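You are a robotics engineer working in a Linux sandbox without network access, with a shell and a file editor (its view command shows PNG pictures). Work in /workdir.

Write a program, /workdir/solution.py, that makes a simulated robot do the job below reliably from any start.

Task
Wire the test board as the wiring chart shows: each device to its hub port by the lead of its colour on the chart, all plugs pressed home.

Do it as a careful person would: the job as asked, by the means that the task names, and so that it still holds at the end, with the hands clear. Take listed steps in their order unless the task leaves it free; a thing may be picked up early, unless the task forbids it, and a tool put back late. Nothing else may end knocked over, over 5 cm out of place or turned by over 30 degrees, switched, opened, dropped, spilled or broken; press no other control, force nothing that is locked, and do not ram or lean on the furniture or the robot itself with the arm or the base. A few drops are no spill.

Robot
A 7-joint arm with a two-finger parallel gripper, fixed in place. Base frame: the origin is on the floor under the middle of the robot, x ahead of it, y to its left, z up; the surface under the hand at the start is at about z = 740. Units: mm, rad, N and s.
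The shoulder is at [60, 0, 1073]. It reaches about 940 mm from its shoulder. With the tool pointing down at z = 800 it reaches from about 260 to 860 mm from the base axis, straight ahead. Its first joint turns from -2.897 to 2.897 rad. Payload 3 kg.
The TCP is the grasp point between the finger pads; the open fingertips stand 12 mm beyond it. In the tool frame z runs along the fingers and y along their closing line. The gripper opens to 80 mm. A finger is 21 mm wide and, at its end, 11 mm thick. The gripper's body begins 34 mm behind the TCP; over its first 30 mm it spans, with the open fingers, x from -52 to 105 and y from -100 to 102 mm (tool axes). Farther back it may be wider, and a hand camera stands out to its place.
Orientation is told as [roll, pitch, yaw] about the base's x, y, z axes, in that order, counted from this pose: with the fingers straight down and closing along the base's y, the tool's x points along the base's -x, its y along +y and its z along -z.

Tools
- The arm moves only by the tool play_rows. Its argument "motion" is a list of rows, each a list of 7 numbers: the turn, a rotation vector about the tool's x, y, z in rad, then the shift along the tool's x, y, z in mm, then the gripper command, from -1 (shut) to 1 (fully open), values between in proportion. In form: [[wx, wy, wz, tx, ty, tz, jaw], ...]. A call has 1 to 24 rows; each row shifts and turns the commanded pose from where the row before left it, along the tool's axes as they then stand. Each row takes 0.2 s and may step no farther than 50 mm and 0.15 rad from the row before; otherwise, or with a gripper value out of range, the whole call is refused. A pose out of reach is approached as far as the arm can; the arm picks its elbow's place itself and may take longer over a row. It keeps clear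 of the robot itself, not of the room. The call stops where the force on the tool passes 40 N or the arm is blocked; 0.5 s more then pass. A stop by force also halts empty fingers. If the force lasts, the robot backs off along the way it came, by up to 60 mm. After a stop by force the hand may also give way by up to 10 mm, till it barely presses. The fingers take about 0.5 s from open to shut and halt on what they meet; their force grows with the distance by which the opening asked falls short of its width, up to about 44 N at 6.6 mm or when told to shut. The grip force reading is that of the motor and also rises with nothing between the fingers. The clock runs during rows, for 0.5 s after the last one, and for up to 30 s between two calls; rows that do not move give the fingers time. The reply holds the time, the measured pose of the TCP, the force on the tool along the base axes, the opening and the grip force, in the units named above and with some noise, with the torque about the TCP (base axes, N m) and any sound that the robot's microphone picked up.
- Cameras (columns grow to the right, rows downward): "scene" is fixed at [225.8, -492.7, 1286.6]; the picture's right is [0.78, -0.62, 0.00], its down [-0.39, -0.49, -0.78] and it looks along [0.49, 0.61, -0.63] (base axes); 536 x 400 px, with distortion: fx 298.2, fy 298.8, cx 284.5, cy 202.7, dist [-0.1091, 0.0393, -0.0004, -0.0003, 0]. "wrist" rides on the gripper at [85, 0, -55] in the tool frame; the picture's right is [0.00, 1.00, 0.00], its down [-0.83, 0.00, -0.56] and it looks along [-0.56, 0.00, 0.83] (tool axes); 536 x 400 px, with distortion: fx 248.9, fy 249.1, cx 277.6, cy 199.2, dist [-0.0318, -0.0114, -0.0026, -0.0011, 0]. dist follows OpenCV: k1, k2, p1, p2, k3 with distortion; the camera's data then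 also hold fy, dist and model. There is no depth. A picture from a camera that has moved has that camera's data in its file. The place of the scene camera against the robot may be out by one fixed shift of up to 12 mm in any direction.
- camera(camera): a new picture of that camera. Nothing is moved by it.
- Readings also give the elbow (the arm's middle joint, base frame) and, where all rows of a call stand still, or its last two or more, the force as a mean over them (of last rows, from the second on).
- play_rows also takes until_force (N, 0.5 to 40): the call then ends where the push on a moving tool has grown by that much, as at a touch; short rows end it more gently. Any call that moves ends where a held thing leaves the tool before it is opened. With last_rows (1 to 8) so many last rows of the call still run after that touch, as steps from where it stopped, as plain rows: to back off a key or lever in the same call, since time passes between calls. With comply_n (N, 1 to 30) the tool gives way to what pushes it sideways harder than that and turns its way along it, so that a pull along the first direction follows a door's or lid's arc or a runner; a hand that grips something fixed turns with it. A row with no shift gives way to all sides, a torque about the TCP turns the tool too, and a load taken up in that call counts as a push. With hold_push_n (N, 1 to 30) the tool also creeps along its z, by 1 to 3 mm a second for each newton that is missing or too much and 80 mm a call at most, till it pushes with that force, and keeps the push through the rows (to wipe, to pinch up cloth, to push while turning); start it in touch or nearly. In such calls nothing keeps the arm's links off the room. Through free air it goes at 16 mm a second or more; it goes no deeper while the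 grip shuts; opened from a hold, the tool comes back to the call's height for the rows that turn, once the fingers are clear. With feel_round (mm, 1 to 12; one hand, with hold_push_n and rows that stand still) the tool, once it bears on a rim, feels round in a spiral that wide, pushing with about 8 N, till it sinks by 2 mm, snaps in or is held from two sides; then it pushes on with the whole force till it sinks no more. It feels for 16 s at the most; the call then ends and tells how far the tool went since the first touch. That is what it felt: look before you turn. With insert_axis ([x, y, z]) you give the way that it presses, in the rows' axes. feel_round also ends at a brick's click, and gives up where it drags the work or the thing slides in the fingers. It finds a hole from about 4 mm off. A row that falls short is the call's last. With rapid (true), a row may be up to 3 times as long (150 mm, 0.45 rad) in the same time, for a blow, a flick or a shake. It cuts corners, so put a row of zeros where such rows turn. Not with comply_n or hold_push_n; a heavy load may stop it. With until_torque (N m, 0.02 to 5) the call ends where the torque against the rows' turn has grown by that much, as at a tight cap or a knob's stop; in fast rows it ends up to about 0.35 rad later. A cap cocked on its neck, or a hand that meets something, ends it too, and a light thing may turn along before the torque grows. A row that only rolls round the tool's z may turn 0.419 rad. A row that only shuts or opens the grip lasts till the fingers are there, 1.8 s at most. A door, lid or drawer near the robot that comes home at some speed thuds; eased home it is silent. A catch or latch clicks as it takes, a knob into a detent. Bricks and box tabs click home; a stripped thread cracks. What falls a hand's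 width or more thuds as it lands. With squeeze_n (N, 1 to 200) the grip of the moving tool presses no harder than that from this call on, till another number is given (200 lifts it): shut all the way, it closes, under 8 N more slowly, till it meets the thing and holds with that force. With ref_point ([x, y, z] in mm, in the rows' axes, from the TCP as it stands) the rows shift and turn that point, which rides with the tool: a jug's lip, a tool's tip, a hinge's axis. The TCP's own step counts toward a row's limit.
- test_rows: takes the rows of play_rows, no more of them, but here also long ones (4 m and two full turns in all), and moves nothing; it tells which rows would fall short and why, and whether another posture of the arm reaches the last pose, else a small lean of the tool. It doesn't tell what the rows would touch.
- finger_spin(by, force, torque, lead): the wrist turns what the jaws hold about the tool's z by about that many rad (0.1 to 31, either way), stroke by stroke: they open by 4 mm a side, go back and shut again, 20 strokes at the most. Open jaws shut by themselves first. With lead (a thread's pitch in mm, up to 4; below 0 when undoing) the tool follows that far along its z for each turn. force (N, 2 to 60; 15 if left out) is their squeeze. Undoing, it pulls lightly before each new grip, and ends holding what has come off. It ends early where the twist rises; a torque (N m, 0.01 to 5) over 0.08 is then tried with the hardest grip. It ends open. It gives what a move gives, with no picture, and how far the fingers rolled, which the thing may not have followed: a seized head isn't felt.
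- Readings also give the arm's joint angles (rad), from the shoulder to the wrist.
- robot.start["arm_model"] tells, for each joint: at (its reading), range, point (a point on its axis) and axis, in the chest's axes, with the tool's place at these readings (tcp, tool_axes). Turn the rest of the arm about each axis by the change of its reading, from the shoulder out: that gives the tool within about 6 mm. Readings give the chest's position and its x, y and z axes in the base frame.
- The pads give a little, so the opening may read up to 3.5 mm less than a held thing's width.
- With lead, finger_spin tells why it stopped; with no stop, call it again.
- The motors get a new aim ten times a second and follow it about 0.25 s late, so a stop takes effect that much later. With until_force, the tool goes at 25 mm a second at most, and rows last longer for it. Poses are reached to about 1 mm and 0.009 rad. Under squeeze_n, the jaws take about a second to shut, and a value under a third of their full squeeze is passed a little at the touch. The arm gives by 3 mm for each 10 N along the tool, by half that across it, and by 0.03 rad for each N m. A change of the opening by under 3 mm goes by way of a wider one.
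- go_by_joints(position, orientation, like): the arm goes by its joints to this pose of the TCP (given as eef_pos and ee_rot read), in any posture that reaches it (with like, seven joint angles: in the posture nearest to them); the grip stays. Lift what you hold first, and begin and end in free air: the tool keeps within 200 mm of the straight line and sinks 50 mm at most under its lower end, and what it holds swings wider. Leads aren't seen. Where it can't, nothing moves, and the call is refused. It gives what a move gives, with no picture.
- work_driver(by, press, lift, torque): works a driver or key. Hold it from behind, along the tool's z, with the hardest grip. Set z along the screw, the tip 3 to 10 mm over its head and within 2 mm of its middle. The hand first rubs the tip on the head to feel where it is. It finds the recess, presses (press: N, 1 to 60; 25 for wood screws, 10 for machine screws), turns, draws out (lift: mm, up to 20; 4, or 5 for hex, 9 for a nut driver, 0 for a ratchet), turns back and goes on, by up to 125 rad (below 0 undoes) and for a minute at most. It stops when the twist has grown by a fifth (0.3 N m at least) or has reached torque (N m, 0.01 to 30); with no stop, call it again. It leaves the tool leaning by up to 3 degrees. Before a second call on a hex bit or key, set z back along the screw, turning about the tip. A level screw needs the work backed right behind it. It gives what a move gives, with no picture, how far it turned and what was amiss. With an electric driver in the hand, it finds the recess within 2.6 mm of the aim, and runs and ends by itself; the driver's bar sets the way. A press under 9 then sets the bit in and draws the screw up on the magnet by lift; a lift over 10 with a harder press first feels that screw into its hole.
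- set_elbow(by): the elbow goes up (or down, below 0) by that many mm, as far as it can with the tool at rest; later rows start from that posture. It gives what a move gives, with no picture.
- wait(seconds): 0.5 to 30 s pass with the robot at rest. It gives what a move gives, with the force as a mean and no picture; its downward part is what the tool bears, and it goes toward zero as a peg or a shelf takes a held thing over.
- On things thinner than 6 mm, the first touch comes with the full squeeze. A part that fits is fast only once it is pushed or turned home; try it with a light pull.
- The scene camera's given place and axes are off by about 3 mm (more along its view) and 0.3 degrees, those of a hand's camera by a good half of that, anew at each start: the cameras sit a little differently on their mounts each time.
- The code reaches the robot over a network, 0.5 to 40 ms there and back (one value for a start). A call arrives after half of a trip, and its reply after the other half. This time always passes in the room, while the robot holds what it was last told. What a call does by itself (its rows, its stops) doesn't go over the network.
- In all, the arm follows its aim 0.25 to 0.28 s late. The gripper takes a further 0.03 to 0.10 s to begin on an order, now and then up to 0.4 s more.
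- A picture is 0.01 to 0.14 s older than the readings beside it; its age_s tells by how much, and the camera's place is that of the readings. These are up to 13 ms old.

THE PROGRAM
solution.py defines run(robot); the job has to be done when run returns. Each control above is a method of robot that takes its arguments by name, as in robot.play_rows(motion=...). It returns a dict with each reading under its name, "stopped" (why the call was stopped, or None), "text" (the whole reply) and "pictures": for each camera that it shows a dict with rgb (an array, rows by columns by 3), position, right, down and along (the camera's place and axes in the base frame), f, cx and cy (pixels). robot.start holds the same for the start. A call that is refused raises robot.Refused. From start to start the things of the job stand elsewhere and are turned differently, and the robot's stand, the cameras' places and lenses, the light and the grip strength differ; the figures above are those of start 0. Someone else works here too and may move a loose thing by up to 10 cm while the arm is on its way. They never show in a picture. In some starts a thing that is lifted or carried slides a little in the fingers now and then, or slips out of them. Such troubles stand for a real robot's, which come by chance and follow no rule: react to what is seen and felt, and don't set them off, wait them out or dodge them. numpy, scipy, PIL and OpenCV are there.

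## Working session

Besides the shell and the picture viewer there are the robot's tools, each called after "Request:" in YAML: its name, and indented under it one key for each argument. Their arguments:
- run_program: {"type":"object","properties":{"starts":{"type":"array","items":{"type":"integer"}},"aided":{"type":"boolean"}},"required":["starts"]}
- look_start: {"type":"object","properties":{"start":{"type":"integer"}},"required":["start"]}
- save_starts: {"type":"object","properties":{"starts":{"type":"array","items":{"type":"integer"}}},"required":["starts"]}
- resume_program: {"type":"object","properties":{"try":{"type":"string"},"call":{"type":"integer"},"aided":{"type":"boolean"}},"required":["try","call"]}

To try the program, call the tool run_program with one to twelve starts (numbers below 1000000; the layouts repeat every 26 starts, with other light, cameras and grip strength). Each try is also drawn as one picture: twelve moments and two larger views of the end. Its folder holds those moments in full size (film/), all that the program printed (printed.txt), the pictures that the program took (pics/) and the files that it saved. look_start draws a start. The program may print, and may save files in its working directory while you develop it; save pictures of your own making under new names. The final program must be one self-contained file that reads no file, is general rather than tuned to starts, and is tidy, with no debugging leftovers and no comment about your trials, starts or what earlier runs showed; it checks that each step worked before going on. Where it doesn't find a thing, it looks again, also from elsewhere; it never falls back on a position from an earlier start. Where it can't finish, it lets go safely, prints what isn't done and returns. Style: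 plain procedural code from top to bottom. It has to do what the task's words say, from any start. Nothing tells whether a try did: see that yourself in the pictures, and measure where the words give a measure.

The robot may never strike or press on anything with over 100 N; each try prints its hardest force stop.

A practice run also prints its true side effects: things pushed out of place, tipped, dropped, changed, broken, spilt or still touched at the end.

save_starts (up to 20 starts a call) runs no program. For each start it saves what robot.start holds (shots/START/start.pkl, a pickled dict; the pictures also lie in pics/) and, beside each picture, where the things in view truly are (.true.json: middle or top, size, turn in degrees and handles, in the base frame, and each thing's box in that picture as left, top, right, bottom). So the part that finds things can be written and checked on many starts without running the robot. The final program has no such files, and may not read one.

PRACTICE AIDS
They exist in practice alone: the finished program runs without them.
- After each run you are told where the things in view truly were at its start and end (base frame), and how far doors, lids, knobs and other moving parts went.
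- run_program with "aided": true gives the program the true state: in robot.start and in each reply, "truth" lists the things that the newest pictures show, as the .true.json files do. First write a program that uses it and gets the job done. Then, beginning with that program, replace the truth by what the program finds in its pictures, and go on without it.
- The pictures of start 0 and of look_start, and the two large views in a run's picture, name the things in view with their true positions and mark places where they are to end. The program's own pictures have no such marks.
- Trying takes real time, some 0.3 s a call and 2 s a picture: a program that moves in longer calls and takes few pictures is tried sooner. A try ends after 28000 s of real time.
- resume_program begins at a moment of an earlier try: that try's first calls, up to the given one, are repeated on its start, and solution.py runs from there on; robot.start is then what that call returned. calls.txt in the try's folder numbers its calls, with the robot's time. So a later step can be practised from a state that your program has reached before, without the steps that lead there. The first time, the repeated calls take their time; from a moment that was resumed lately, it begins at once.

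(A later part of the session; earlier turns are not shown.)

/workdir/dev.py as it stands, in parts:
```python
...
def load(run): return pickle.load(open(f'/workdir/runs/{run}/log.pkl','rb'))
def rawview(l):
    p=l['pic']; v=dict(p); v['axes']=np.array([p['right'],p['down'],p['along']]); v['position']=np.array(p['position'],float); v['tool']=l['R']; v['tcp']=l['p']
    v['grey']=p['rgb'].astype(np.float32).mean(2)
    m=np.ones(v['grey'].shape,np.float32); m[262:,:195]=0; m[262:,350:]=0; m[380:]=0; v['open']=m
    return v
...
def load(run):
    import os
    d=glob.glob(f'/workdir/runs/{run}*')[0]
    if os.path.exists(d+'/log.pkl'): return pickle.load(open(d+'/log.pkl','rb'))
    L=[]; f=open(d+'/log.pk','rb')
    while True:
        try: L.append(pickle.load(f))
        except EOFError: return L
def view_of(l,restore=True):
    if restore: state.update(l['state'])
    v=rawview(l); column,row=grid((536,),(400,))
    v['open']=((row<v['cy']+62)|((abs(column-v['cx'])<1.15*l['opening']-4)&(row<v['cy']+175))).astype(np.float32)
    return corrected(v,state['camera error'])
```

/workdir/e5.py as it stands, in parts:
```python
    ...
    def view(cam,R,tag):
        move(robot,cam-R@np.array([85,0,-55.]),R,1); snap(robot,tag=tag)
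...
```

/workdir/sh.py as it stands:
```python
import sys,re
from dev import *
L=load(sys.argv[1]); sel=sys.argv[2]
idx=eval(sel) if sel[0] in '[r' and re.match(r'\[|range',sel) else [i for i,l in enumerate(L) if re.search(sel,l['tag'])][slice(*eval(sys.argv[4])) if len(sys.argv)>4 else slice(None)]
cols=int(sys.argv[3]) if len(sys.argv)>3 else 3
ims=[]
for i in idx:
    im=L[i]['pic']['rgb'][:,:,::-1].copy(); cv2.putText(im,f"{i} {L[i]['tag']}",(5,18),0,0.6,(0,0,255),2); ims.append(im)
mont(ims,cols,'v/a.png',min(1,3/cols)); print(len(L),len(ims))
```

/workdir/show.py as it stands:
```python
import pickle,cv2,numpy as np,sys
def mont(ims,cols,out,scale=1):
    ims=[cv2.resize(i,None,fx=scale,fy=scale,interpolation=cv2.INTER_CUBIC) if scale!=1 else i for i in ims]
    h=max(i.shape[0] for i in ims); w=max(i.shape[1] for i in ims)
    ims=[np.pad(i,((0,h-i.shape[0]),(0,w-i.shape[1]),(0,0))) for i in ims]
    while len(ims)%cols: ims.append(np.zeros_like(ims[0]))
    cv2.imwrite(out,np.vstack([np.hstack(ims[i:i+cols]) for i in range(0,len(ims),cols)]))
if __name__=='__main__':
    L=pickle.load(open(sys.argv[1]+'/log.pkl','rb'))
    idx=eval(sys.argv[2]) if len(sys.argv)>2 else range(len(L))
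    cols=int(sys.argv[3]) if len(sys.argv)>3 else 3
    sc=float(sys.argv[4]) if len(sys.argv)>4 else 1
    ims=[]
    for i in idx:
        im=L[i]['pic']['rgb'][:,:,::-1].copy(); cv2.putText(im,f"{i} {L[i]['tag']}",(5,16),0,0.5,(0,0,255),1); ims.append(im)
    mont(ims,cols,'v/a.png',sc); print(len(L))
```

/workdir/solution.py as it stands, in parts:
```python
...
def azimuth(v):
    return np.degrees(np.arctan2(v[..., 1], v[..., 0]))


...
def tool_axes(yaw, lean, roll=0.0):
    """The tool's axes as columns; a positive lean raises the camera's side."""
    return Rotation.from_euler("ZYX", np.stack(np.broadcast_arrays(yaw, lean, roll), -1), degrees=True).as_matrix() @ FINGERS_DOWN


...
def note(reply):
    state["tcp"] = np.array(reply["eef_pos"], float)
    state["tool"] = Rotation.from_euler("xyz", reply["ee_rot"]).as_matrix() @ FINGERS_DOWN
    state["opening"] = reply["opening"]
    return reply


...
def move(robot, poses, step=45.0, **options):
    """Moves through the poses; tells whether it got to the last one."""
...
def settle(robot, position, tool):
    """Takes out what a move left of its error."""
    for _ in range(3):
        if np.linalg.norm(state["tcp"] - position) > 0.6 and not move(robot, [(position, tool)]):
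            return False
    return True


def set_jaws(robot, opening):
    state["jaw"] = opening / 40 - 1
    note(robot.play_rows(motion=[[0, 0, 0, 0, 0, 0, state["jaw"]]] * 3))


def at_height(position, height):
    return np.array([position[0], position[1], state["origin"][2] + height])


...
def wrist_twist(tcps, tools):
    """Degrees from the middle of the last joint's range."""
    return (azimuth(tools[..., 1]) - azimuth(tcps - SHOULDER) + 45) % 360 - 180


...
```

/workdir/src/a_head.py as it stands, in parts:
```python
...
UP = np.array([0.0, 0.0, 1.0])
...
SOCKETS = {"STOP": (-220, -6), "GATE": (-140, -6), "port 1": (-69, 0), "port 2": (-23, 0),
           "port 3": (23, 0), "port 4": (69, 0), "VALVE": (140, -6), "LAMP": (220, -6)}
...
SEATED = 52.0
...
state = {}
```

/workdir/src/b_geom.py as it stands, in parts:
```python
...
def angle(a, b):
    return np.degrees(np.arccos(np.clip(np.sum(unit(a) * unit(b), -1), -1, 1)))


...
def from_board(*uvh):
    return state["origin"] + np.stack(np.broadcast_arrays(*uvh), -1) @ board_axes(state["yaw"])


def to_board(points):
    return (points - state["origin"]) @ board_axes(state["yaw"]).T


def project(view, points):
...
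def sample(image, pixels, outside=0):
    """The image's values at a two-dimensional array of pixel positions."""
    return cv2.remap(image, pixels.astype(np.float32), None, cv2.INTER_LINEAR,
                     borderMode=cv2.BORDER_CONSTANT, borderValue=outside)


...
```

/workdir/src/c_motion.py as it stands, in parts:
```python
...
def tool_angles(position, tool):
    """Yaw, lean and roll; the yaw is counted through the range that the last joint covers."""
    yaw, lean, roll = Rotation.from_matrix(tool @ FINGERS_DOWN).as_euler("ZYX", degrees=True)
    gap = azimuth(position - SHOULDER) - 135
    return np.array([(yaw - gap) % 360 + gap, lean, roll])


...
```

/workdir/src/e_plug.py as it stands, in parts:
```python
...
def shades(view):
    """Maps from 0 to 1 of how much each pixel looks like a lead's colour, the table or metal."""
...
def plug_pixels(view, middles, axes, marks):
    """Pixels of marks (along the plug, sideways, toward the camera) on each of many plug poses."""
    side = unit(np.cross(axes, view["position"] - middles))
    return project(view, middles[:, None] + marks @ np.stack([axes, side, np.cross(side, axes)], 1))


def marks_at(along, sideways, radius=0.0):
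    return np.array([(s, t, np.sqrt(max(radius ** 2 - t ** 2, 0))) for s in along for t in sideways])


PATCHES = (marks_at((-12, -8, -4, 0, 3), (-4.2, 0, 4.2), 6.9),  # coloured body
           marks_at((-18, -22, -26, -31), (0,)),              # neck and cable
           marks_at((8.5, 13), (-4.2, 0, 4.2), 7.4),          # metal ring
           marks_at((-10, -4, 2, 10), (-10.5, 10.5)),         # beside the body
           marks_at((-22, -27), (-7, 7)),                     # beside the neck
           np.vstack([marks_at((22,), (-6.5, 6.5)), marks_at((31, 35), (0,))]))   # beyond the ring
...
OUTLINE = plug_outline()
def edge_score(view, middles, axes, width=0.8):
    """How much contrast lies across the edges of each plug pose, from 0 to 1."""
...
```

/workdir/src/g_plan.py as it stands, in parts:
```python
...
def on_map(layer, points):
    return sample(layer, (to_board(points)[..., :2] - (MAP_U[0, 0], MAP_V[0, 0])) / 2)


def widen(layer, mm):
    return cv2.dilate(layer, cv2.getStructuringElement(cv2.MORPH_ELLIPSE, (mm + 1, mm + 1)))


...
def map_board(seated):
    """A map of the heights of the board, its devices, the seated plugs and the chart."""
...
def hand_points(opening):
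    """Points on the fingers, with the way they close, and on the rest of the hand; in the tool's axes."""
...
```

```bash
cd /workdir && cat > t_seat2.py <<'E'
import sys
from dev import *
ims=[]
def crop(l,s,rise=0):
    v=view_of(l); m=from_board(*SOCKETS[s],SEATED+rise)
    c=project(v,m); sc=np.linalg.norm(m-v['position'])/v['f']
    k=7*sc  # px per src px => 7 px/mm
    M=np.array([[-k,0,130+k*c[0]],[0,-k,160+k*c[1]]])
    im=cv2.warpAffine(v['rgb'][:,:,::-1].copy(),M,(260,320),flags=cv2.INTER_CUBIC)
    P=plug_pixels(v,m[None],-UP[None],OUTLINE[0])[0]
    for p in P: 
        q=M@np.r_[p,1]; cv2.circle(im,(int(round(q[0])),int(round(q[1]))),1,(255,0,255),-1)
    cv2.putText(im,f"{s} {90-angle(m-v['position'],-UP):.0f}deg {sc:.2f}",(3,15),0,0.5,(0,255,255),1)
    return im
L=load('014_start7')
for i,s in ((17,'port 2'),(32,'STOP'),(39,'port 4'),(46,'LAMP'),(53,'port 1'),(60,'VALVE'),(83,'port 3'),(94,'GATE')): ims.append(crop(L[i],s))
n=len(L)
for i,s in ((n-3,'LAMP'),(n-3,'VALVE'),(n-2,'port 3'),(n-2,'port 2')): ims.append(crop(L[i],s))
mont(ims,6,'v/a.png',1)
E
python3 t_seat2.py
```

```text
(no output)
```

View /workdir/v/a.png

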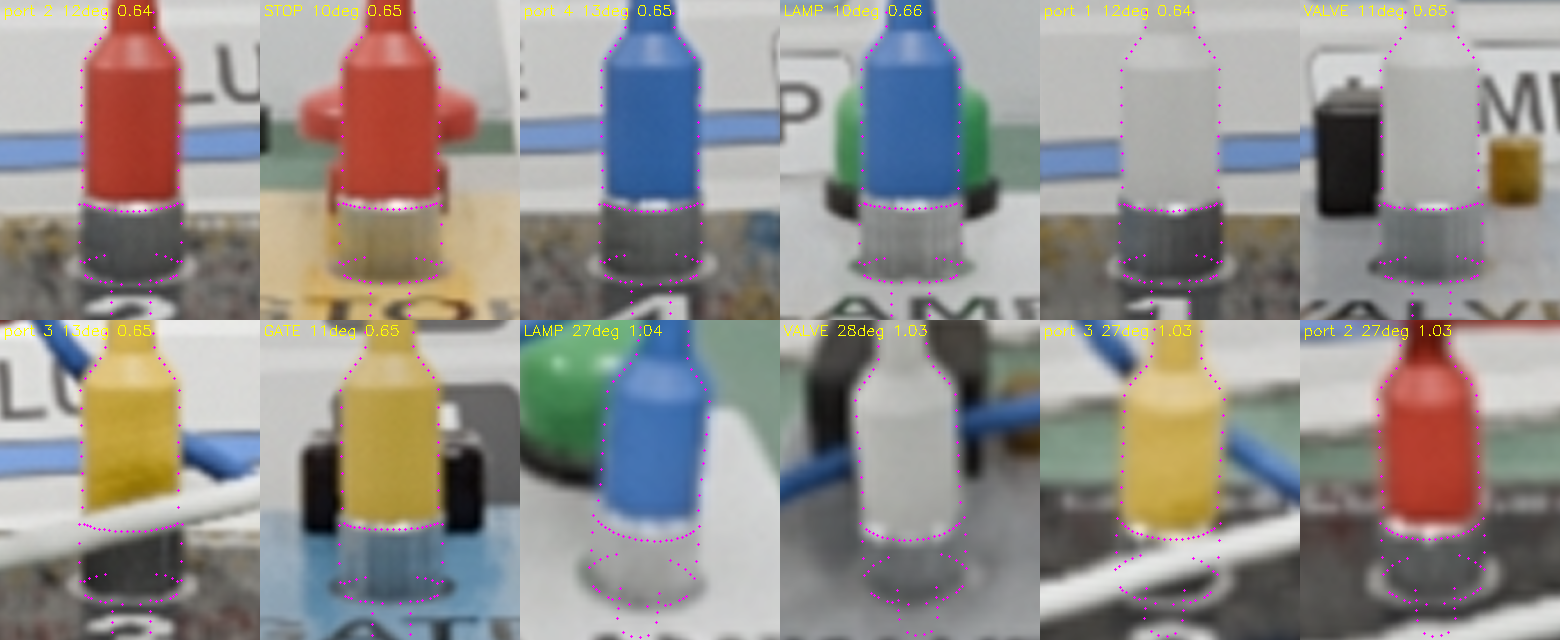

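```bash
cd /workdir && cat > t_touch.py <<'E'
import sys,re
from dev import *
def fk_points(run,call):
    pass
for run,calls in (('014_start0',(172,363,444,461,481,504)),('014_start7',(36,95,334,355,372))):
    L=load(run)
    for c in calls:
        l=[l for l in L if l['tag'].startswith('take') and abs(int(l['tag'].split('#')[1])-c)<2][0]
        state.update(l['state'])
        seated=[s for s in SOCKETS if any(np.linalg.norm(to_board(np.array(p['centre']))-(*SOCKETS[s],52))<6 for ll in L[:L.index(l) if 0 else [i for i,x in enumerate(L) if x is l][0]][-3:] for p in ll['truth'] if 'plug' in p['name'])]
        board=map_board(seated)
        tcp=l['p']-65*UP; R=l['R']
        f,b=hand_points(l['opening'])
        pts=np.vstack([f,b]); P=tcp+pts@R.T
        hr=P[:,2]-state['origin'][2]-on_map(widen(board,8),P[None])[0]
        k=len(f)+np.argsort(hr[len(f):])[:2]
        print(run,l['tag'],'yaw',round(state['yaw']),'tcp',to_board(tcp).round(),'ang',(tool_angles(tcp,R)-(state['yaw'],0,0)).round(),'chart',np.round(state['chart']),[(pts[j].tolist(),to_board(P[j]).round().tolist(),round(hr[j],1)) for j in k])
E
python3 t_touch.py; python3 sh.py 014_start7 "[8,10,18,19,21,95,96,97]" 3; ls runs/014_start7/film
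```

```text
014_start0 take #172 yaw 45 tcp [ 258. -123.   19.] ang [37. 44. -3.] chart [ 40. 112.  -9.] [([-52.0, -24.0, -80.0], [218.0, -36.0, 42.0], np.float64(5.4)), ([-52.0, 0.0, -100.0], [190.0, -41.0, 55.0], np.float64(18.9))]
014_start0 take #363 yaw 45 tcp [183. -63.  16.] ang [ 91.  -0. -13.] chart [ 40. 112.  -9.] [([20.0, -100.0, -36.0], [202.0, 27.0, 73.0], np.float64(7.2)), ([-20.0, -100.0, -36.0], [162.0, 26.0, 73.0], np.float64(15.3))]
014_start0 take #444 yaw 45 tcp [178. -68.  17.] ang [-103.  -12.    7.] chart [ 40. 112.  -9.] [([-20.0, 100.0, -36.0], [209.0, 22.0, 69.0], np.float64(2.6)), ([28.0, 60.0, -65.0], [149.0, -8.0, 82.0], np.float64(3.0))]
014_start0 take #461 yaw 45 tcp [179. -69.  18.] ang [ 73.  18. -14.] chart [ 40. 112.  -9.] [([-28.0, -60.0, -65.0], [143.0, -13.0, 83.0], np.float64(4.2)), ([-28.0, -80.0, -65.0], [147.0, 6.0, 88.0], np.float64(8.8))]
014_start0 take #481 yaw 45 tcp [171. -66.  18.] ang [-101.    0.   19.] chart [ 40. 112.  -9.] [([-20.0, -100.0, -36.0], [171.0, -175.0, 18.0], np.float64(18.3)), ([0.0, -100.0, -36.0], [152.0, -171.0, 18.0], np.float64(18.3))]
014_start0 take #504 yaw 45 tcp [181. -66.  20.] ang [-103.  -12.    7.] chart [ 40. 112.  -9.] [([-20.0, 100.0, -36.0], [211.0, 24.0, 72.0], np.float64(5.8)), ([28.0, 60.0, -65.0], [151.0, -7.0, 85.0], np.float64(5.8))]
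014_start7 take #36 yaw 45 tcp [ 318. -122.   17.] ang [81. 48.  0.] chart [ 20. 134.  12.] [([-52.0, -24.0, -58.0], [245.0, -85.0, 17.0], np.float64(16.8)), ([-52.0, 0.0, -58.0], [241.0, -109.0, 17.0], np.float64(16.9))]
014_start7 take #95 yaw 45 tcp [ 281. -111.   15.] ang [64. 48. -0.] chart [ 20. 134.  12.] [([-28.0, -60.0, -65.0], [247.0, -28.0, 38.0], np.float64(1.1)), ([-52.0, -24.0, -100.0], [194.0, -42.0, 43.0], np.float64(6.7))]
014_start7 take #334 yaw 45 tcp [162. -66.  21.] ang [-87.  18.  14.] chart [ 20. 134.  12.] [([-20.0, 100.0, -36.0], [195.0, 24.0, 71.0], np.float64(4.7)), ([-28.0, 80.0, -65.0], [211.0, -2.0, 91.0], np.float64(11.6))]
014_start7 take #355 yaw 45 tcp [-259.  -60.   18.] ang [ 89.   0. -13.] chart [ 20. 134.  12.] [([20.0, -80.0, -36.0], [-238.0, 9.0, 71.0], np.float64(10.9)), ([20.0, -100.0, -36.0], [-237.0, 29.0, 75.0], np.float64(15.2))]
014_start7 take #372 yaw 45 tcp [-260.  -57.   23.] ang [ 85.  17. -14.] chart [ 20. 134.  12.] [([-20.0, 100.0, -36.0], [-292.0, -160.0, 28.0], np.float64(27.6)), ([-20.0, 80.0, -36.0], [-292.0, -141.0, 32.0], np.float64(32.2))]
98 8
00_0s.png
01_28s.png
02_64s.png
03_103s.png
04_132s.png
05_179s.png
06_246s.png
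07_316s.png
08_399s.png
09_522s.png
10_643s.png
11_757s.png
```

View /workdir/v/a.png

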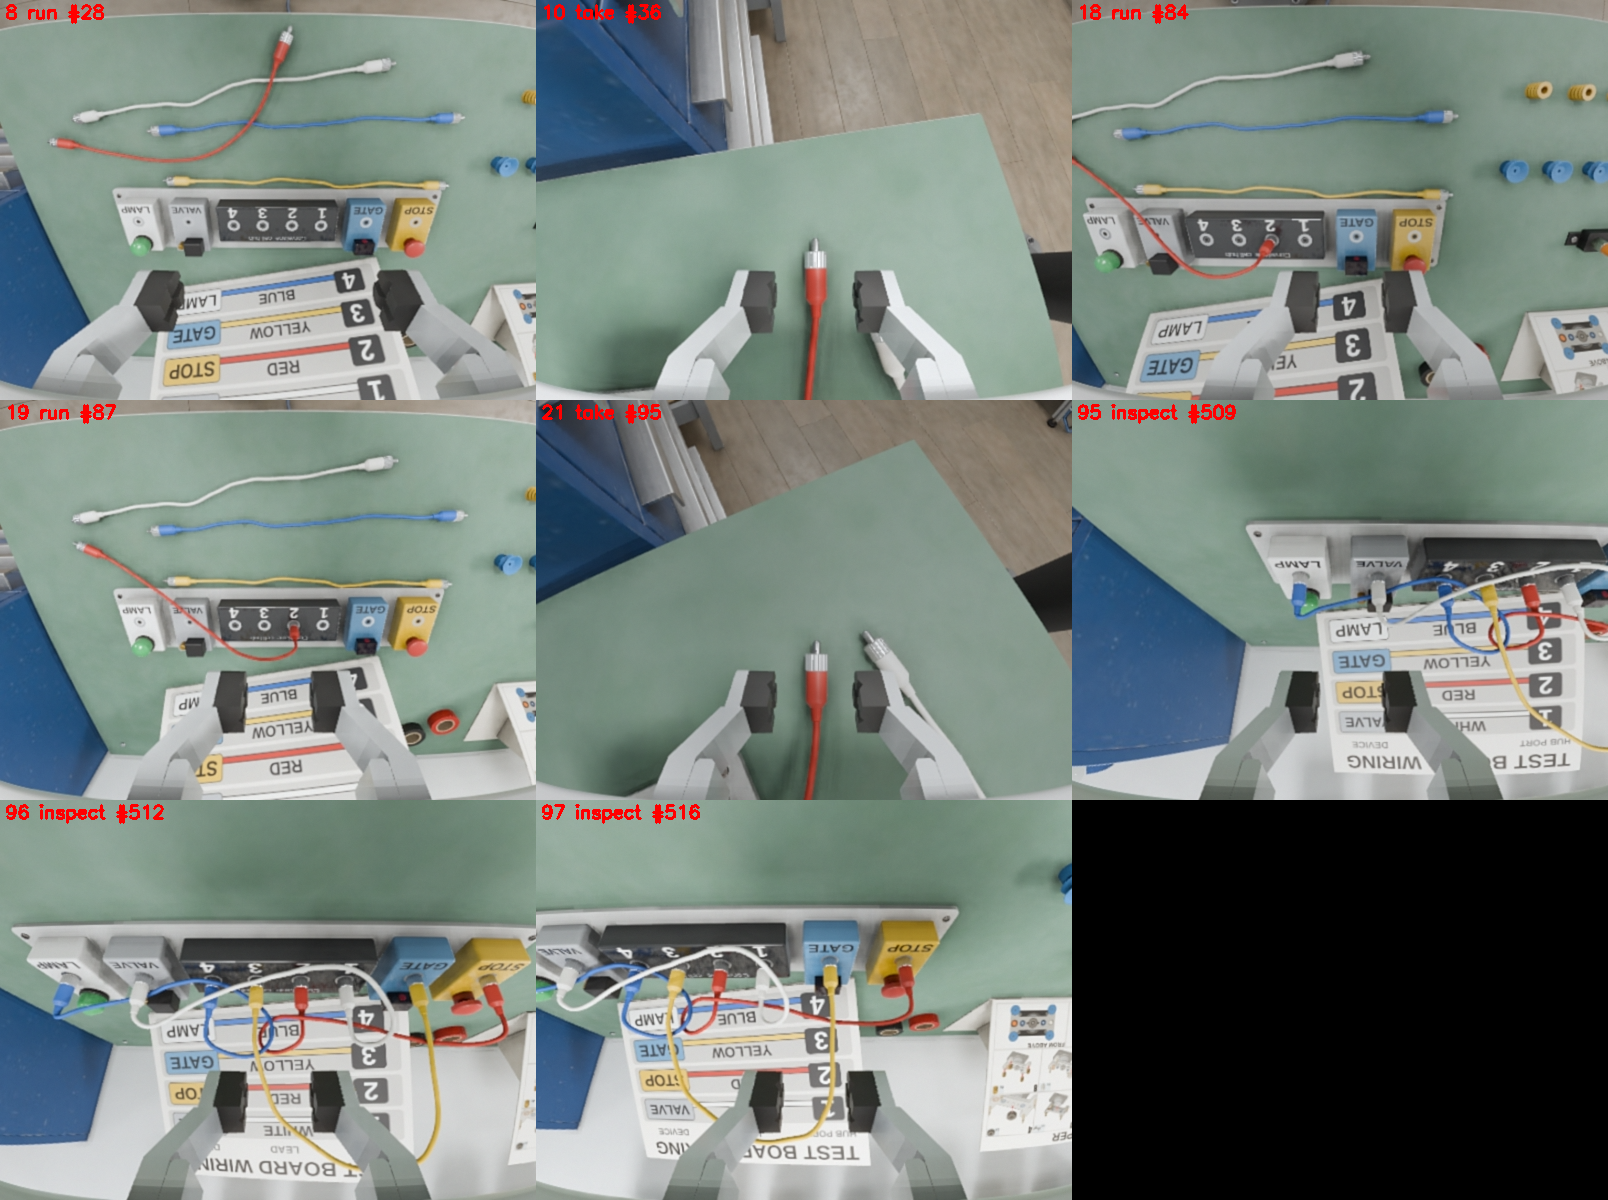

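```bash
cd /workdir && sed -n 34,43p runs/014_start7/calls.txt; sed -n 93,102p runs/014_start7/calls.txt; cat > probe.py <<'E'
def run(robot):
    r=note(robot.start); state['jaw']=state['opening']/40-1
    z0=state['tcp'][2]; out=[]
    while state['tcp'][2]>755.5:
        d=(state['tool'].T@-UP)*(4 if state['tcp'][2]>772 else 2)
        r=note(robot.play_rows(motion=[[0,0,0,*d,state['jaw']]]))
        out.append((round(state['tcp'][2]-740,1),r['ft_force'],r['torque'] if np.linalg.norm(r['ft_force'])>2.5 else ''))
        if np.linalg.norm(r['ft_force'])>12: break
    for o in out: print(*o)
    robot.camera(camera='scene'); robot.camera(camera='wrist')
E
cat src/*.py probe.py > solution.py
```

```text
34 69.0 s play_rows
35 70.0 s wait
36 70.0 s camera
37 72.7 s play_rows
38 73.4 s play_rows
39 74.2 s play_rows
40 74.9 s play_rows
41 76.4 s play_rows
42 77.8 s play_rows
43 78.9 s play_rows
93 166.1 s play_rows
94 167.1 s wait
95 167.2 s camera
96 169.8 s play_rows
97 170.5 s play_rows
98 171.2 s play_rows
99 172.2 s play_rows
100 173.2 s play_rows
101 174.5 s play_rows
102 175.6 s play_rows
```

Request:
resume_program:
  try: "014_start7"
  call: 95

```text
start 7: the program ran to its end; ended at 188 s after 16 calls; force stops 0; side effects: red lead b is still touched; picture: runs/015_start7/film.png
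truly, at the start (base frame, mm): red lead middle [399.0, 438.0, 747.0]; red plug middle [218.0, 453.0, 747.0], turned 112.0 degrees; red plug middle [537.0, 305.0, 747.0], turned -144.0 degrees; yellow lead middle [320.0, 614.0, 743.0]; yellow plug middle [178.0, 760.0, 747.0], turned 44.0 degrees; yellow plug middle [461.0, 467.0, 747.0], turned 44.0 degrees; white lead middle [310.0, 434.0, 743.0]; white plug middle [145.0, 554.0, 747.0], turned 54.0 degrees; white plug middle [475.0, 314.0, 747.0], turned 54.0 degrees; blue lead middle [261.0, 543.0, 743.0]; blue plug middle [110.0, 680.0, 747.0], turned 48.0 degrees; blue plug middle [411.0, 406.0, 747.0], turned 48.0 degrees
truly, at the end (base frame, mm): red lead middle [447.0, 513.0, 803.0]; red plug middle [379.0, 637.0, 793.0], turned 160.0 degrees; red plug middle [511.0, 334.0, 747.0], turned -162.0 degrees; yellow lead middle [320.0, 614.0, 743.0]; yellow plug middle [178.0, 760.0, 747.0], turned 44.0 degrees; white lead middle [310.0, 434.0, 743.0]; white plug middle [145.0, 554.0, 747.0], turned 54.0 degrees; white plug middle [475.0, 314.0, 747.0], turned 54.0 degrees; blue lead middle [261.0, 543.0, 743.0]; blue plug middle [110.0, 680.0, 747.0], turned 48.0 degrees; wiring chart middle [557.0, 779.0, 873.0], turned -34.0 degrees
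71.4 [-0.8, -0.1, 0.0] 
68.2 [-0.3, 0.0, -0.1] 
64.7 [0.6, 0.1, 0.1] 
60.3 [-0.5, 0.0, -0.4] 
56.5 [0.0, 0.1, 0.1] 
52.8 [0.7, -0.3, -0.3] 
48.4 [0.1, -0.2, 0.1] 
43.9 [-0.1, -1.0, -0.1] 
40.8 [0.4, 0.4, 0.1] 
37.5 [0.4, -0.2, 0.0] 
33.0 [0.0, -0.3, 0.4] 
31.2 [-1.6, -1.2, 5.5] [0.38, -0.14, -0.02]
30.4 [-1.3, -3.2, 9.5] [0.74, -0.28, 0.02]
29.5 [-2.3, -4.8, 14.2] [1.06, -0.41, 0.02]
```

```bash
cd /workdir && python3 - <<'E'
from dev import *
L=load('014_start7'); s=L[9]['state']
open('probe.py','w').write(f'''
def say(*a): pass
def run(robot):
    robot.n=0; robot.q=0
    r=note(robot.start); state.update(origin=np.array({s['origin'].tolist()}),yaw={s['yaw']})
    set_jaws(robot,0)
    dome=from_board(220,33,66)
    for x,y,lean in ((0,85,0),(32,85,0),(45,85,0),(45,60,0),(65,65,0),(65,45,0),(85,45,0),(85,0,0),(60,0,0),(-35,85,25),(-48,85,25),(-48,60,25),(-35,60,25),(-50,35,30),(-50,0,30),(0,108,0)):
        best=None
        for sg in (1,-1):
            p=np.array([x,sg*y,-45.])
            h=tool_axes(0,lean)@p
            yaw=state['yaw']+90-azimuth(h)
            tool=tool_axes(yaw,lean); tcp=dome-tool@p
            k=abs(wrist_twist(tcp,tool))
            if best is None or k<best[0]: best=(k,tcp,tool,sg)
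        k,tcp,tool,sg=best
        if k>160: print(x,y,'twist',k); continue
        top=at_height(tcp,85)
        if not move(robot,[(at_height(state['tcp'],130),state['tool']),(at_height(tcp,130),tool),(top,tool)]): print(x,y,'no'); continue
        settle(robot,top,tool)
        move(robot,[(at_height(tcp,19 if lean==0 else 23),tool)],step=3,until_force=4)
        r=None
        for _ in range(4):
            r=note(robot.wait(seconds=0.5))
            if r['ft_force'][2]>5 or to_board(state['tcp'])[2]<20+4*(lean>0): break
            move(robot,[(state['tcp']-1.5*UP,tool)])
        F=np.array(r['ft_force']); T=np.array(r['torque'])*1000
        rz=dome[2]-state['tcp'][2]
        rr=np.array([(rz*F[0]-T[1])/F[2],(T[0]+rz*F[1])/F[2],rz]) if F[2]>2 else np.zeros(3)
        print((x,sg*y,lean),'h',to_board(state['tcp'])[2].round(1),'F',F[2],'dome in tool',(state['tool'].T@(dome-state['tcp'])).round(),'contact',(state['tool'].T@rr).round(),to_board(state['tcp']+rr).round()[:2])
''')
E
cat src/*.py probe.py > solution.py
```

```text
(no output)
```

Request:
resume_program:
  try: "014_start7"
  call: 31

```text
start 7: the program ran to its end; ended at 246 s after 134 calls; force stops 0; side effects: none; picture: runs/016_start7/film.png
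truly, at the start (base frame, mm): red lead middle [399.0, 438.0, 747.0]; red plug middle [218.0, 453.0, 747.0], turned 112.0 degrees; red plug middle [537.0, 305.0, 747.0], turned -144.0 degrees; yellow lead middle [320.0, 614.0, 743.0]; yellow plug middle [178.0, 760.0, 747.0], turned 44.0 degrees; yellow plug middle [461.0, 467.0, 747.0], turned 44.0 degrees; white lead middle [310.0, 434.0, 743.0]; white plug middle [145.0, 554.0, 747.0], turned 54.0 degrees; white plug middle [475.0, 314.0, 747.0], turned 54.0 degrees; blue lead middle [261.0, 543.0, 743.0]; blue plug middle [110.0, 680.0, 747.0], turned 48.0 degrees; blue plug middle [411.0, 406.0, 747.0], turned 48.0 degrees
truly, at the end (base frame, mm): red lead middle [399.0, 438.0, 747.0]; red plug middle [218.0, 453.0, 747.0], turned 112.0 degrees; red plug middle [537.0, 305.0, 747.0], turned -144.0 degrees; yellow lead middle [320.0, 614.0, 743.0]; yellow plug middle [178.0, 760.0, 747.0], turned 44.0 degrees; yellow plug middle [461.0, 467.0, 747.0], turned 44.0 degrees; white lead middle [310.0, 434.0, 743.0]; white plug middle [145.0, 554.0, 747.0], turned 54.0 degrees; white plug middle [475.0, 314.0, 747.0], turned 54.0 degrees; blue lead middle [261.0, 543.0, 743.0]; blue plug middle [110.0, 680.0, 747.0], turned 48.0 degrees; blue plug middle [411.0, 406.0, 747.0], turned 48.0 degrees; wiring chart middle [557.0, 779.0, 873.0], turned -34.0 degrees; safety goggles middle [989.0, 309.0, 997.0], turned -35.0 degrees
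(0, 85, 0) h 32.9 F 7.9 dome in tool [  1.  85. -33.] contact [ -3.  79. -33.] [226.  37.]
(32, 85, 0) h 28.5 F 8.2 dome in tool [ 32.  86. -37.] contact [ 29.  82. -37.] [225.  35.]
(45, 85, 0) h 17.2 F -0.6 dome in tool [ 45.  84. -49.] contact [0. 0. 0.] [316.  33.]
(45, 60, 0) h 20.5 F 5.4 dome in tool [ 47.  60. -45.] contact [ 22.  61. -46.] [234.  53.]
(65, 65, 0) h 18.7 F -0.2 dome in tool [ 67.  65. -47.] contact [0. 0. 0.] [313.  34.]
(65, 45, 0) h 18.6 F -0.6 dome in tool [ 64.  44. -47.] contact [0. 0. 0.] [298.  33.]
(85, 45, 0) h 18.3 F -0.4 dome in tool [ 84.  44. -48.] contact [0. 0. 0.] [315.  33.]
(85, 0, 0) h 18.1 F 0.6 dome in tool [ 84.   1. -48.] contact [0. 0. 0.] [304.  32.]
(60, 0, 0) h 17.8 F 1.5 dome in tool [ 60.   0. -48.] contact [0. 0. 0.] [280.  33.]
(-35, 85, 25) h 40.6 F 5.5 dome in tool [-35.  85. -43.] contact [-25.  95. -38.] [217.  18.]
(-48, 85, 25) h 31.9 F 7.1 dome in tool [-42.  87. -56.] contact [-47.  96. -58.] [209.  32.]
(-48, 60, 25) h 39.6 F 6.1 dome in tool [-47.  61. -50.] contact [-38.  57. -46.] [229.  29.]
(-35, 60, 25) h 44.6 F 6.1 dome in tool [-38.  60. -41.] contact [-32.  58. -38.] [225.  28.]
(-50, 35, 30) h 41.6 F 5.2 dome in tool [-45.  35. -54.] contact [-32.  28. -46.] [237.  32.]
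(-50, 0, 30) h 49.5 F 7.3 dome in tool [-48.   1. -46.] contact [-53.  -3. -49.] [214.  37.]
(0, 108, 0) h 23.8 F 5.8 dome in tool [  0. 110. -41.] contact [ -2.  85. -42.] [245.  35.]
```

```bash
cd /workdir && cat > t_lay.py <<'E'
from dev import *
import os
ims=[]; seen=set()
for d in sorted(glob.glob('runs/0*'),reverse=True):
    s=int(d.split('start')[1])
    if s in seen or not (os.path.exists(d+'/log.pk') or os.path.exists(d+'/log.pkl')): continue
    L=load(d[5:])
    if not isinstance(L,list): print(d,type(L)); continue
    print(d,len(L),[l.get('tag') for l in L[:10]], 'state' in L[0])
    seen.add(s)
E
python3 t_lay.py | cut -c1-220; ls shots shots/11; python3 -c "
import json,glob
for f in glob.glob('shots/11/pics/*.true.json'): print([ (p['name']) for p in json.load(open(f))] if isinstance(json.load(open(f)),list) else json.load(open(f)).keys())"; cat t_plan.py
```

```text
runs/014_start7 98 ['find_board #4', 'find_board #7', 'find_board #10', 'find_board #13', 'find_board #16', 'find_board #19', 'read_chart #22', 'run #25', 'run #28', 'run #31'] True
runs/014_start0 120 ['find_board #4', 'find_board #7', 'find_board #10', 'find_board #13', 'find_board #16', 'find_board #19', 'read_chart #22', 'run #25', 'run #28', 'run #31'] True
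runs/013_start3 109 ['find_board #4', 'find_board #7', 'find_board #10', 'find_board #13', 'find_board #16', 'find_board #19', 'read_chart #22', 'run #26', 'run #29', 'run #32'] True
runs/012_start6 10 ['find_board #4', 'find_board #7', 'find_board #10', 'find_board #13', 'find_board #16', 'find_board #19', 'read_chart #22', 'run #25', 'run #28', 'run #31'] True
runs/012_start13 10 ['find_board #4', 'find_board #7', 'find_board #10', 'find_board #13', 'find_board #16', 'find_board #19', 'read_chart #22', 'run #25', 'run #28', 'run #31'] True
runs/009_start4 12 ['find', 'chart', 's0', 's1', 's2', 's3', 'right', 'mid', 'left', 'mid2'] False
runs/009_start2 12 ['find', 'chart', 's0', 's1', 's2', 's3', 'right', 'mid', 'left', 'mid2'] False
runs/009_start17 12 ['find', 'chart', 's0', 's1', 's2', 's3', 'right', 'mid', 'left', 'mid2'] False
runs/009_start16 12 ['find', 'chart', 's0', 's1', 's2', 's3', 'right', 'mid', 'left', 'mid2'] False
runs/009_start10 12 ['find', 'chart', 's0', 's1', 's2', 's3', 'right', 'mid', 'left', 'mid2'] False
runs/008_start9 12 ['find', 'chart', 's0', 's1', 's2', 's3', 'right', 'mid', 'left', 'mid2'] False
runs/008_start8 12 ['find', 'chart', 's0', 's1', 's2', 's3', 'right', 'mid', 'left', 'mid2'] False
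runs/008_start5 12 ['find', 'chart', 's0', 's1', 's2', 's3', 'right', 'mid', 'left', 'mid2'] False
runs/008_start1 12 ['find', 'chart', 's0', 's1', 's2', 's3', 'right', 'mid', 'left', 'mid2'] False
shots:
0
1
10
11
12
13
14
15
16
17
18
2
3
4
5
6
7
8
9

shots/11:
pics
start.pkl
dict_keys(['time_s', 'things'])
dict_keys(['time_s', 'things'])
from dev import *
say=print
ims=[]
for run in ('012_start6','012_start7','012_start13'):
    L=load(run); V=[view_of(l) for l in L[-3:]]
    wiring={'port 1': 'white', 'VALVE': 'white', 'port 2': 'red', 'STOP': 'red', 'port 3': 'yellow', 'GATE': 'yellow', 'port 4': 'blue', 'LAMP': 'blue'}
    t=time.time(); board=map_board(set()); plugs=loose_plugs(V,board,wiring,set()); t1=time.time(); maps=map_table(V,board,plugs); t2=time.time()
    print(run,{(a[0],b[0]):round(lies_over(maps['cables'][a],maps['cables'][b]),2) for a in COLOURS for b in COLOURS if a!=b and lies_over(maps['cables'][a],maps['cables'][b])>.1})
    im=np.dstack([np.clip(maps['solid']*3,0,200)]*3)+ (maps['edge']>0)[...,None]*np.array([0,50,0])
    for c,bgr in zip(COLOURS,[(0,0,255),(0,255,255),(255,80,0),(255,255,255)]): im[maps['cables'][c]>.5]=bgr
    im=im.astype(np.uint8); P=lambda p:tuple(((to_board(p)[:2]+(560,440))/2).astype(int).tolist())
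    for p in plugs:
        g=plan_grips(maps,plugs,p); o=[q for q in plugs if q['colour']==p['colour'] and q is not p]
        sp=plan_spots(maps,plugs,p,o[0]['middle'],LEAD_SPAN)
        print(p['colour'],to_board(p['middle']).round(),round(p['score'],2),[(int(x['cost']),x['direct'],x['opening'],x['depth']) for x in g[:2]],[(to_board(m).round().tolist(),int(b-state['yaw']+90)) for m,b in sp[:1]])
        if sp and not (g and g[0]['direct']): cv2.arrowedLine(im,P(sp[0][0]-26*heading(sp[0][1])),P(sp[0][0]+26*heading(sp[0][1])),(255,0,255),2); cv2.line(im,P(p['middle']),P(sp[0][0]),(255,0,255))
    print('times',t1-t,t2-t1,time.time()-t2); ims.append(im[::-1])
mont(ims,3,'v/a.png')
```

```bash
cd /workdir && cat > t_lay.py <<'E'
from dev import *
import os,json
ims=[]
for s in range(19):
    T=[]
    for f in glob.glob(f'shots/{s}/pics/*.true.json'): T+=json.load(open(f))['things']
    if s==0: print(set(t['name'] for t in T))
    P={(t['name'],tuple(t['centre'])):t for t in T if t['name'].endswith((' plug',' lead'))}
    leads={n.split()[0]:np.array(c) for (n,c) in P if n.endswith('lead')}
    plugs=[(n.split()[0],np.array(c),t) for (n,c),t in P.items() if n.endswith('plug')]
    print(s,len(plugs),end='; ')
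for d in ('008_start1','009_start2','013_start3','009_start4','008_start5','012_start6','008_start8','008_start9','009_start10','012_start13','009_start16','009_start17'):
    L=load(d)
    l=L[8] if 'state' in L[0] else [l for l in L if l['tag']=='s1'][0]
    im=l['pic']['rgb'][:300,:,::-1][::-1,::-1].copy(); cv2.putText(im,d,(5,18),0,0.6,(0,0,255),2); ims.append(im)
mont(ims,3,'v/a.png',1)
E
python3 t_lay.py
```

```text
{'red lead', 'wiring chart', 'blue lead', 'white lead', 'white plug', 'red plug', 'yellow lead', 'yellow plug', 'blue plug'}
0 8; 1 8; 2 8; 3 8; 4 8; 5 8; 6 8; 7 8; 8 8; 9 8; 10 8; 11 8; 12 8; 13 8; 14 5; 15 8; 16 8; 17 8; 18 8; 
```

View /workdir/v/a.png

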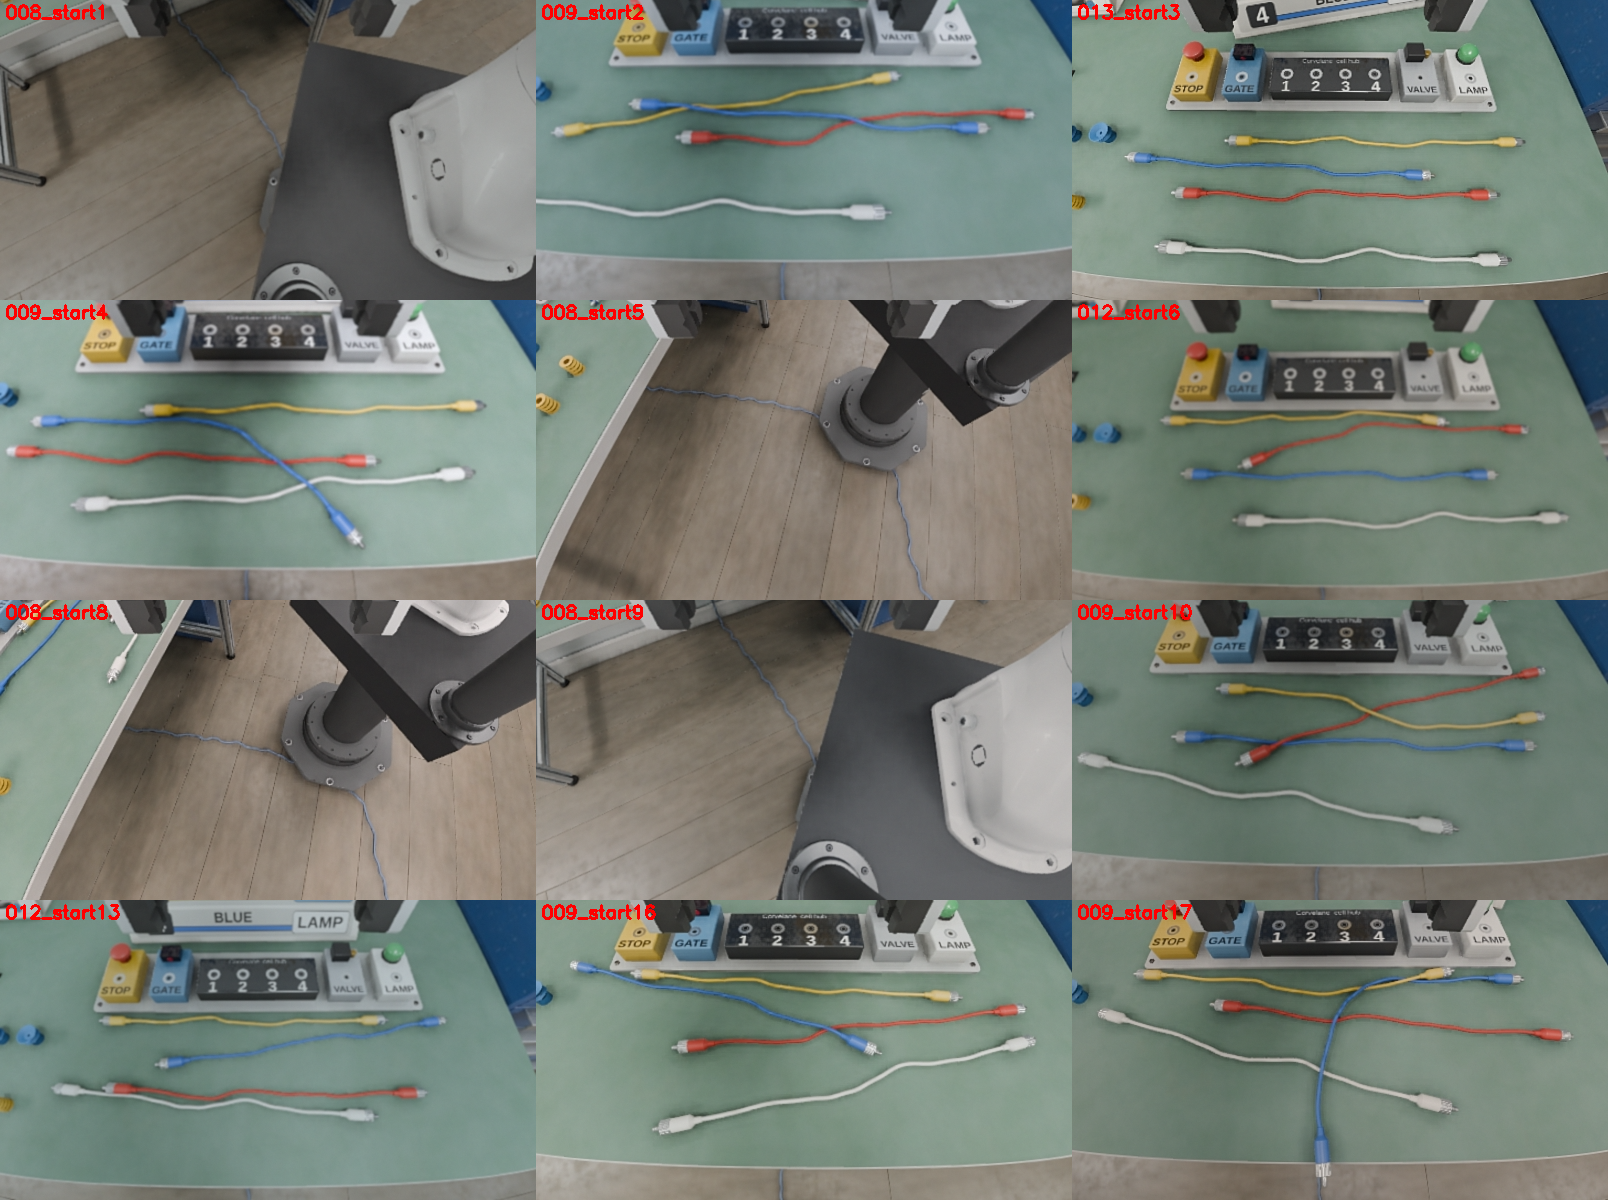

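```bash
cd /workdir && cat > t_seat3.py <<'E'
import sys
from dev import *
wiring={'port 1': 'white', 'VALVE': 'white', 'port 2': 'red', 'STOP': 'red', 'port 3': 'yellow', 'GATE': 'yellow', 'port 4': 'blue', 'LAMP': 'blue'}
def rise_of(view,socket,colour):
    rises=np.arange(-4,12.1,0.1)
    middles,axes=from_board(*SOCKETS[socket],SEATED+rises),np.tile(-UP,(len(rises),1))
    px=plug_pixels(view,middles,axes,marks_at((5.0,),(-3,-1.5,0,1.5,3),7.1))
    if sample(view['open'],px).min()<0.5: return None
    rgb=(sample(view['rgb'].astype(np.float32),px)*state['balance']).mean(1)
    if colour=='white': t=rgb.mean(1)/rgb.mean(1)[-60:].mean()
    else:
        rgb=np.log(rgb+8); rgb-=rgb.mean(1,keepdims=True)
        d={'red':(1,-.5,-.5),'yellow':(.6,.4,-1),'blue':(-1,0,1)}[colour]
        t=rgb@d; t/=np.quantile(t,0.9)
    t=cv2.GaussianBlur(t[None],(0,0),5)[0]
    g=t[20:]-t[:-20]
    return rises[10+np.argmax(g)],g.max()
for run in sys.argv[1:]:
    L=load(run)
    for i,l in enumerate(L):
        if not l['tag'].startswith(('work_on','inspect')): continue
        v=view_of(l); out=[]
        for s,c in wiring.items():
            m=from_board(*SOCKETS[s],SEATED)
            tr=[p for p in l['truth'] if p['name']==c+' plug' and np.linalg.norm(m-p['centre'])<8]
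            if not tr or np.linalg.norm(m-v['position'])>290: continue
            r=rise_of(v,s,c)
            if r: out.append(f"{c[0]}{s[-1] if s[0]=='p' else 'D'}:{r[0]:.1f}({r[1]:.2f})"+(f"[T{tr[0]['centre'][2]-792:.0f}]" if tr[0]['centre'][2]!=792 else ''))
        print(l['tag'][:4],*out)
E
python3 t_seat3.py 013_start3 014_start0 014_start7
```

```text
work b4:0.7(0.76)
work b4:0.9(0.71) bD:0.8(0.82)
work w1:-1.0(0.55) b4:0.7(0.76)
work w1:-0.5(0.53) r2:1.0(0.81) b4:0.9(0.78)
work w1:-0.6(0.44) rD:1.1(0.73)
work w1:-0.6(0.50) r2:0.9(0.79) y3:0.7(0.78) b4:-1.2(0.67)
work w1:-0.6(0.48) r2:0.8(0.78) rD:0.8(0.75) y3:-2.4(0.33) yD:1.0(0.83)
insp b4:0.7(0.65) bD:0.6(0.59)
insp w1:-1.1(0.47) r2:1.0(0.69) y3:1.0(0.56) yD:0.9(0.65) b4:-1.2(0.41)
insp w1:-0.8(0.41) rD:1.4(0.61) yD:1.4(0.63)
work w1:-1.1(0.48)[T1]
work wD:-0.8(0.33)
work w1:-0.5(0.44)[T1] wD:-0.7(0.34) b4:0.9(0.74)
work wD:-0.9(0.25) b4:1.1(0.73) bD:1.1(0.78)
work w1:3.2(0.17)[T1] rD:1.2(0.70)
work w1:-0.1(0.39)[T1] wD:-0.8(0.33) r2:0.9(0.75) b4:0.8(0.74)
work w1:-0.3(0.40)[T1] r2:0.8(0.73) rD:0.9(0.69) yD:0.5(0.76)
work w1:-0.2(0.36)[T1] wD:3.9(0.25)[T5] r2:0.9(0.74) y3:0.5(0.72) yD:0.9(0.72) b4:1.6(0.73)[T1]
insp wD:5.1(0.20)[T5] b4:2.2(0.53)[T1]
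insp w1:0.0(0.33)[T1] wD:4.1(0.20)[T5] r2:1.6(0.54) y3:1.3(0.48) yD:1.2(0.55) b4:2.5(0.52)[T1]
insp w1:-0.1(0.37)[T1] rD:1.7(0.48) yD:1.6(0.55)
work r2:0.9(0.77)
work rD:1.0(0.71)
work r2:1.1(0.72) b4:1.2(0.74)
work b4:1.1(0.69) bD:1.0(0.76)
work w1:-1.0(0.48) r2:0.9(0.76) rD:1.1(0.51) b4:0.8(0.74)
work wD:-0.9(0.35) r2:1.1(0.76) b4:1.1(0.73) bD:0.8(0.71)
work w1:-0.8(0.40) wD:-0.7(0.32) r2:1.5(0.75) y3:4.4(0.71) b4:1.4(0.66)
work w1:-1.0(0.40) r2:4.8(0.50) rD:0.9(0.70) y3:0.8(0.67) yD:0.6(0.78)
insp wD:-1.4(0.24) b4:1.7(0.50) bD:3.0(0.52)[T2]
insp w1:-1.3(0.38) wD:-1.2(0.21) r2:2.3(0.60) y3:1.3(0.57) yD:1.5(0.57) b4:1.8(0.53)
insp w1:-1.5(0.02) r2:1.9(0.52) rD:1.5(0.51) yD:1.2(0.54)
```

```bash
cd /workdir && cat > t_seat4.py <<'E'
import sys
from dev import *
res={}
for run in sys.argv[1:]:
    L=load(run)
    for i,l in enumerate(L):
        if not l['tag'].startswith(('work_on','inspect')): continue
        v=view_of(l)
        for s in SOCKETS:
            m=from_board(*SOCKETS[s],SEATED)
            if np.linalg.norm(m-v['position'])>290: continue
            px=plug_pixels(v,m[None],-UP[None],PATCHES[0])
            if sample(v['open'],px).min()<.5: continue
            tr=[p for p in l['truth'] if p['name'].endswith(' plug') and np.linalg.norm(m-p['centre'])<8]
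            if tr and tr[0]['name']!='white plug': continue
            e=edge_score(v,m[None],-UP[None])[0]
            b=sample(shades(v)['metal'],px).mean()
            px=plug_pixels(v,m[None],-UP[None],marks_at(np.arange(-12,3,1),(-4,-2,0,2,4),6.9))
            g=sample(v['grey'],px)
            res.setdefault(('white' if tr else 'empty',s,l['tag'][:4]),[]).append(f"{e:.2f}/{b:.1f}/{g.std()/g.mean():.2f}")
for k in sorted(res): print(*k,*res[k][:9])
E
python3 t_seat4.py 013_start3 014_start0 014_start7
```

```text
empty GATE work 0.28/0.2/0.84 0.18/0.0/0.45 0.22/0.7/0.51 0.28/0.4/0.22 0.19/0.3/0.74 0.20/0.7/0.47 0.16/0.2/0.40 0.18/0.0/0.38 0.14/0.7/0.43
empty LAMP insp 0.19/0.5/0.48
empty LAMP work 0.26/0.0/0.31 0.22/0.1/0.16 0.22/0.0/0.36 0.20/0.0/0.24
empty STOP work 0.15/0.6/0.29 0.13/0.7/0.18
empty VALVE insp 0.15/0.4/0.78 0.12/0.6/0.13
empty VALVE work 0.20/0.2/0.32 0.27/0.5/0.86 0.26/0.3/0.42 0.32/0.0/0.14 0.27/0.2/0.37 0.17/0.2/0.32 0.17/0.6/0.70
empty port 1 work 0.25/0.9/0.06 0.23/0.9/0.27 0.15/0.8/0.13 0.22/1.0/0.07
empty port 2 work 0.27/0.9/0.29 0.28/0.7/0.23 0.22/0.8/0.17 0.26/0.3/0.47 0.30/1.0/0.36
empty port 3 work 0.32/0.7/0.18 0.26/1.0/0.23 0.27/0.8/0.19 0.14/0.6/0.13 0.23/0.8/0.25 0.20/0.7/0.16 0.16/0.8/0.17 0.29/0.7/0.16 0.16/0.8/0.13
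empty port 4 work 0.20/1.0/0.29 0.27/0.7/0.19 0.19/1.0/0.15
white VALVE insp 0.25/1.0/0.10 0.19/1.0/0.09 0.44/1.0/0.02 0.45/1.0/0.02
white VALVE work 0.35/1.0/0.02 0.40/1.0/0.02 0.36/1.0/0.04 0.47/1.0/0.03 0.19/1.0/0.09 0.35/1.0/0.02 0.48/1.0/0.02
white port 1 insp 0.40/1.0/0.05 0.39/1.0/0.04 0.30/1.0/0.03 0.33/1.0/0.02 0.37/1.0/0.03 0.36/1.0/0.02
white port 1 work 0.36/1.0/0.05 0.36/1.0/0.06 0.34/1.0/0.02 0.31/1.0/0.05 0.35/1.0/0.05 0.26/1.0/0.02 0.29/1.0/0.03 0.28/0.7/0.17 0.35/1.0/0.01
```

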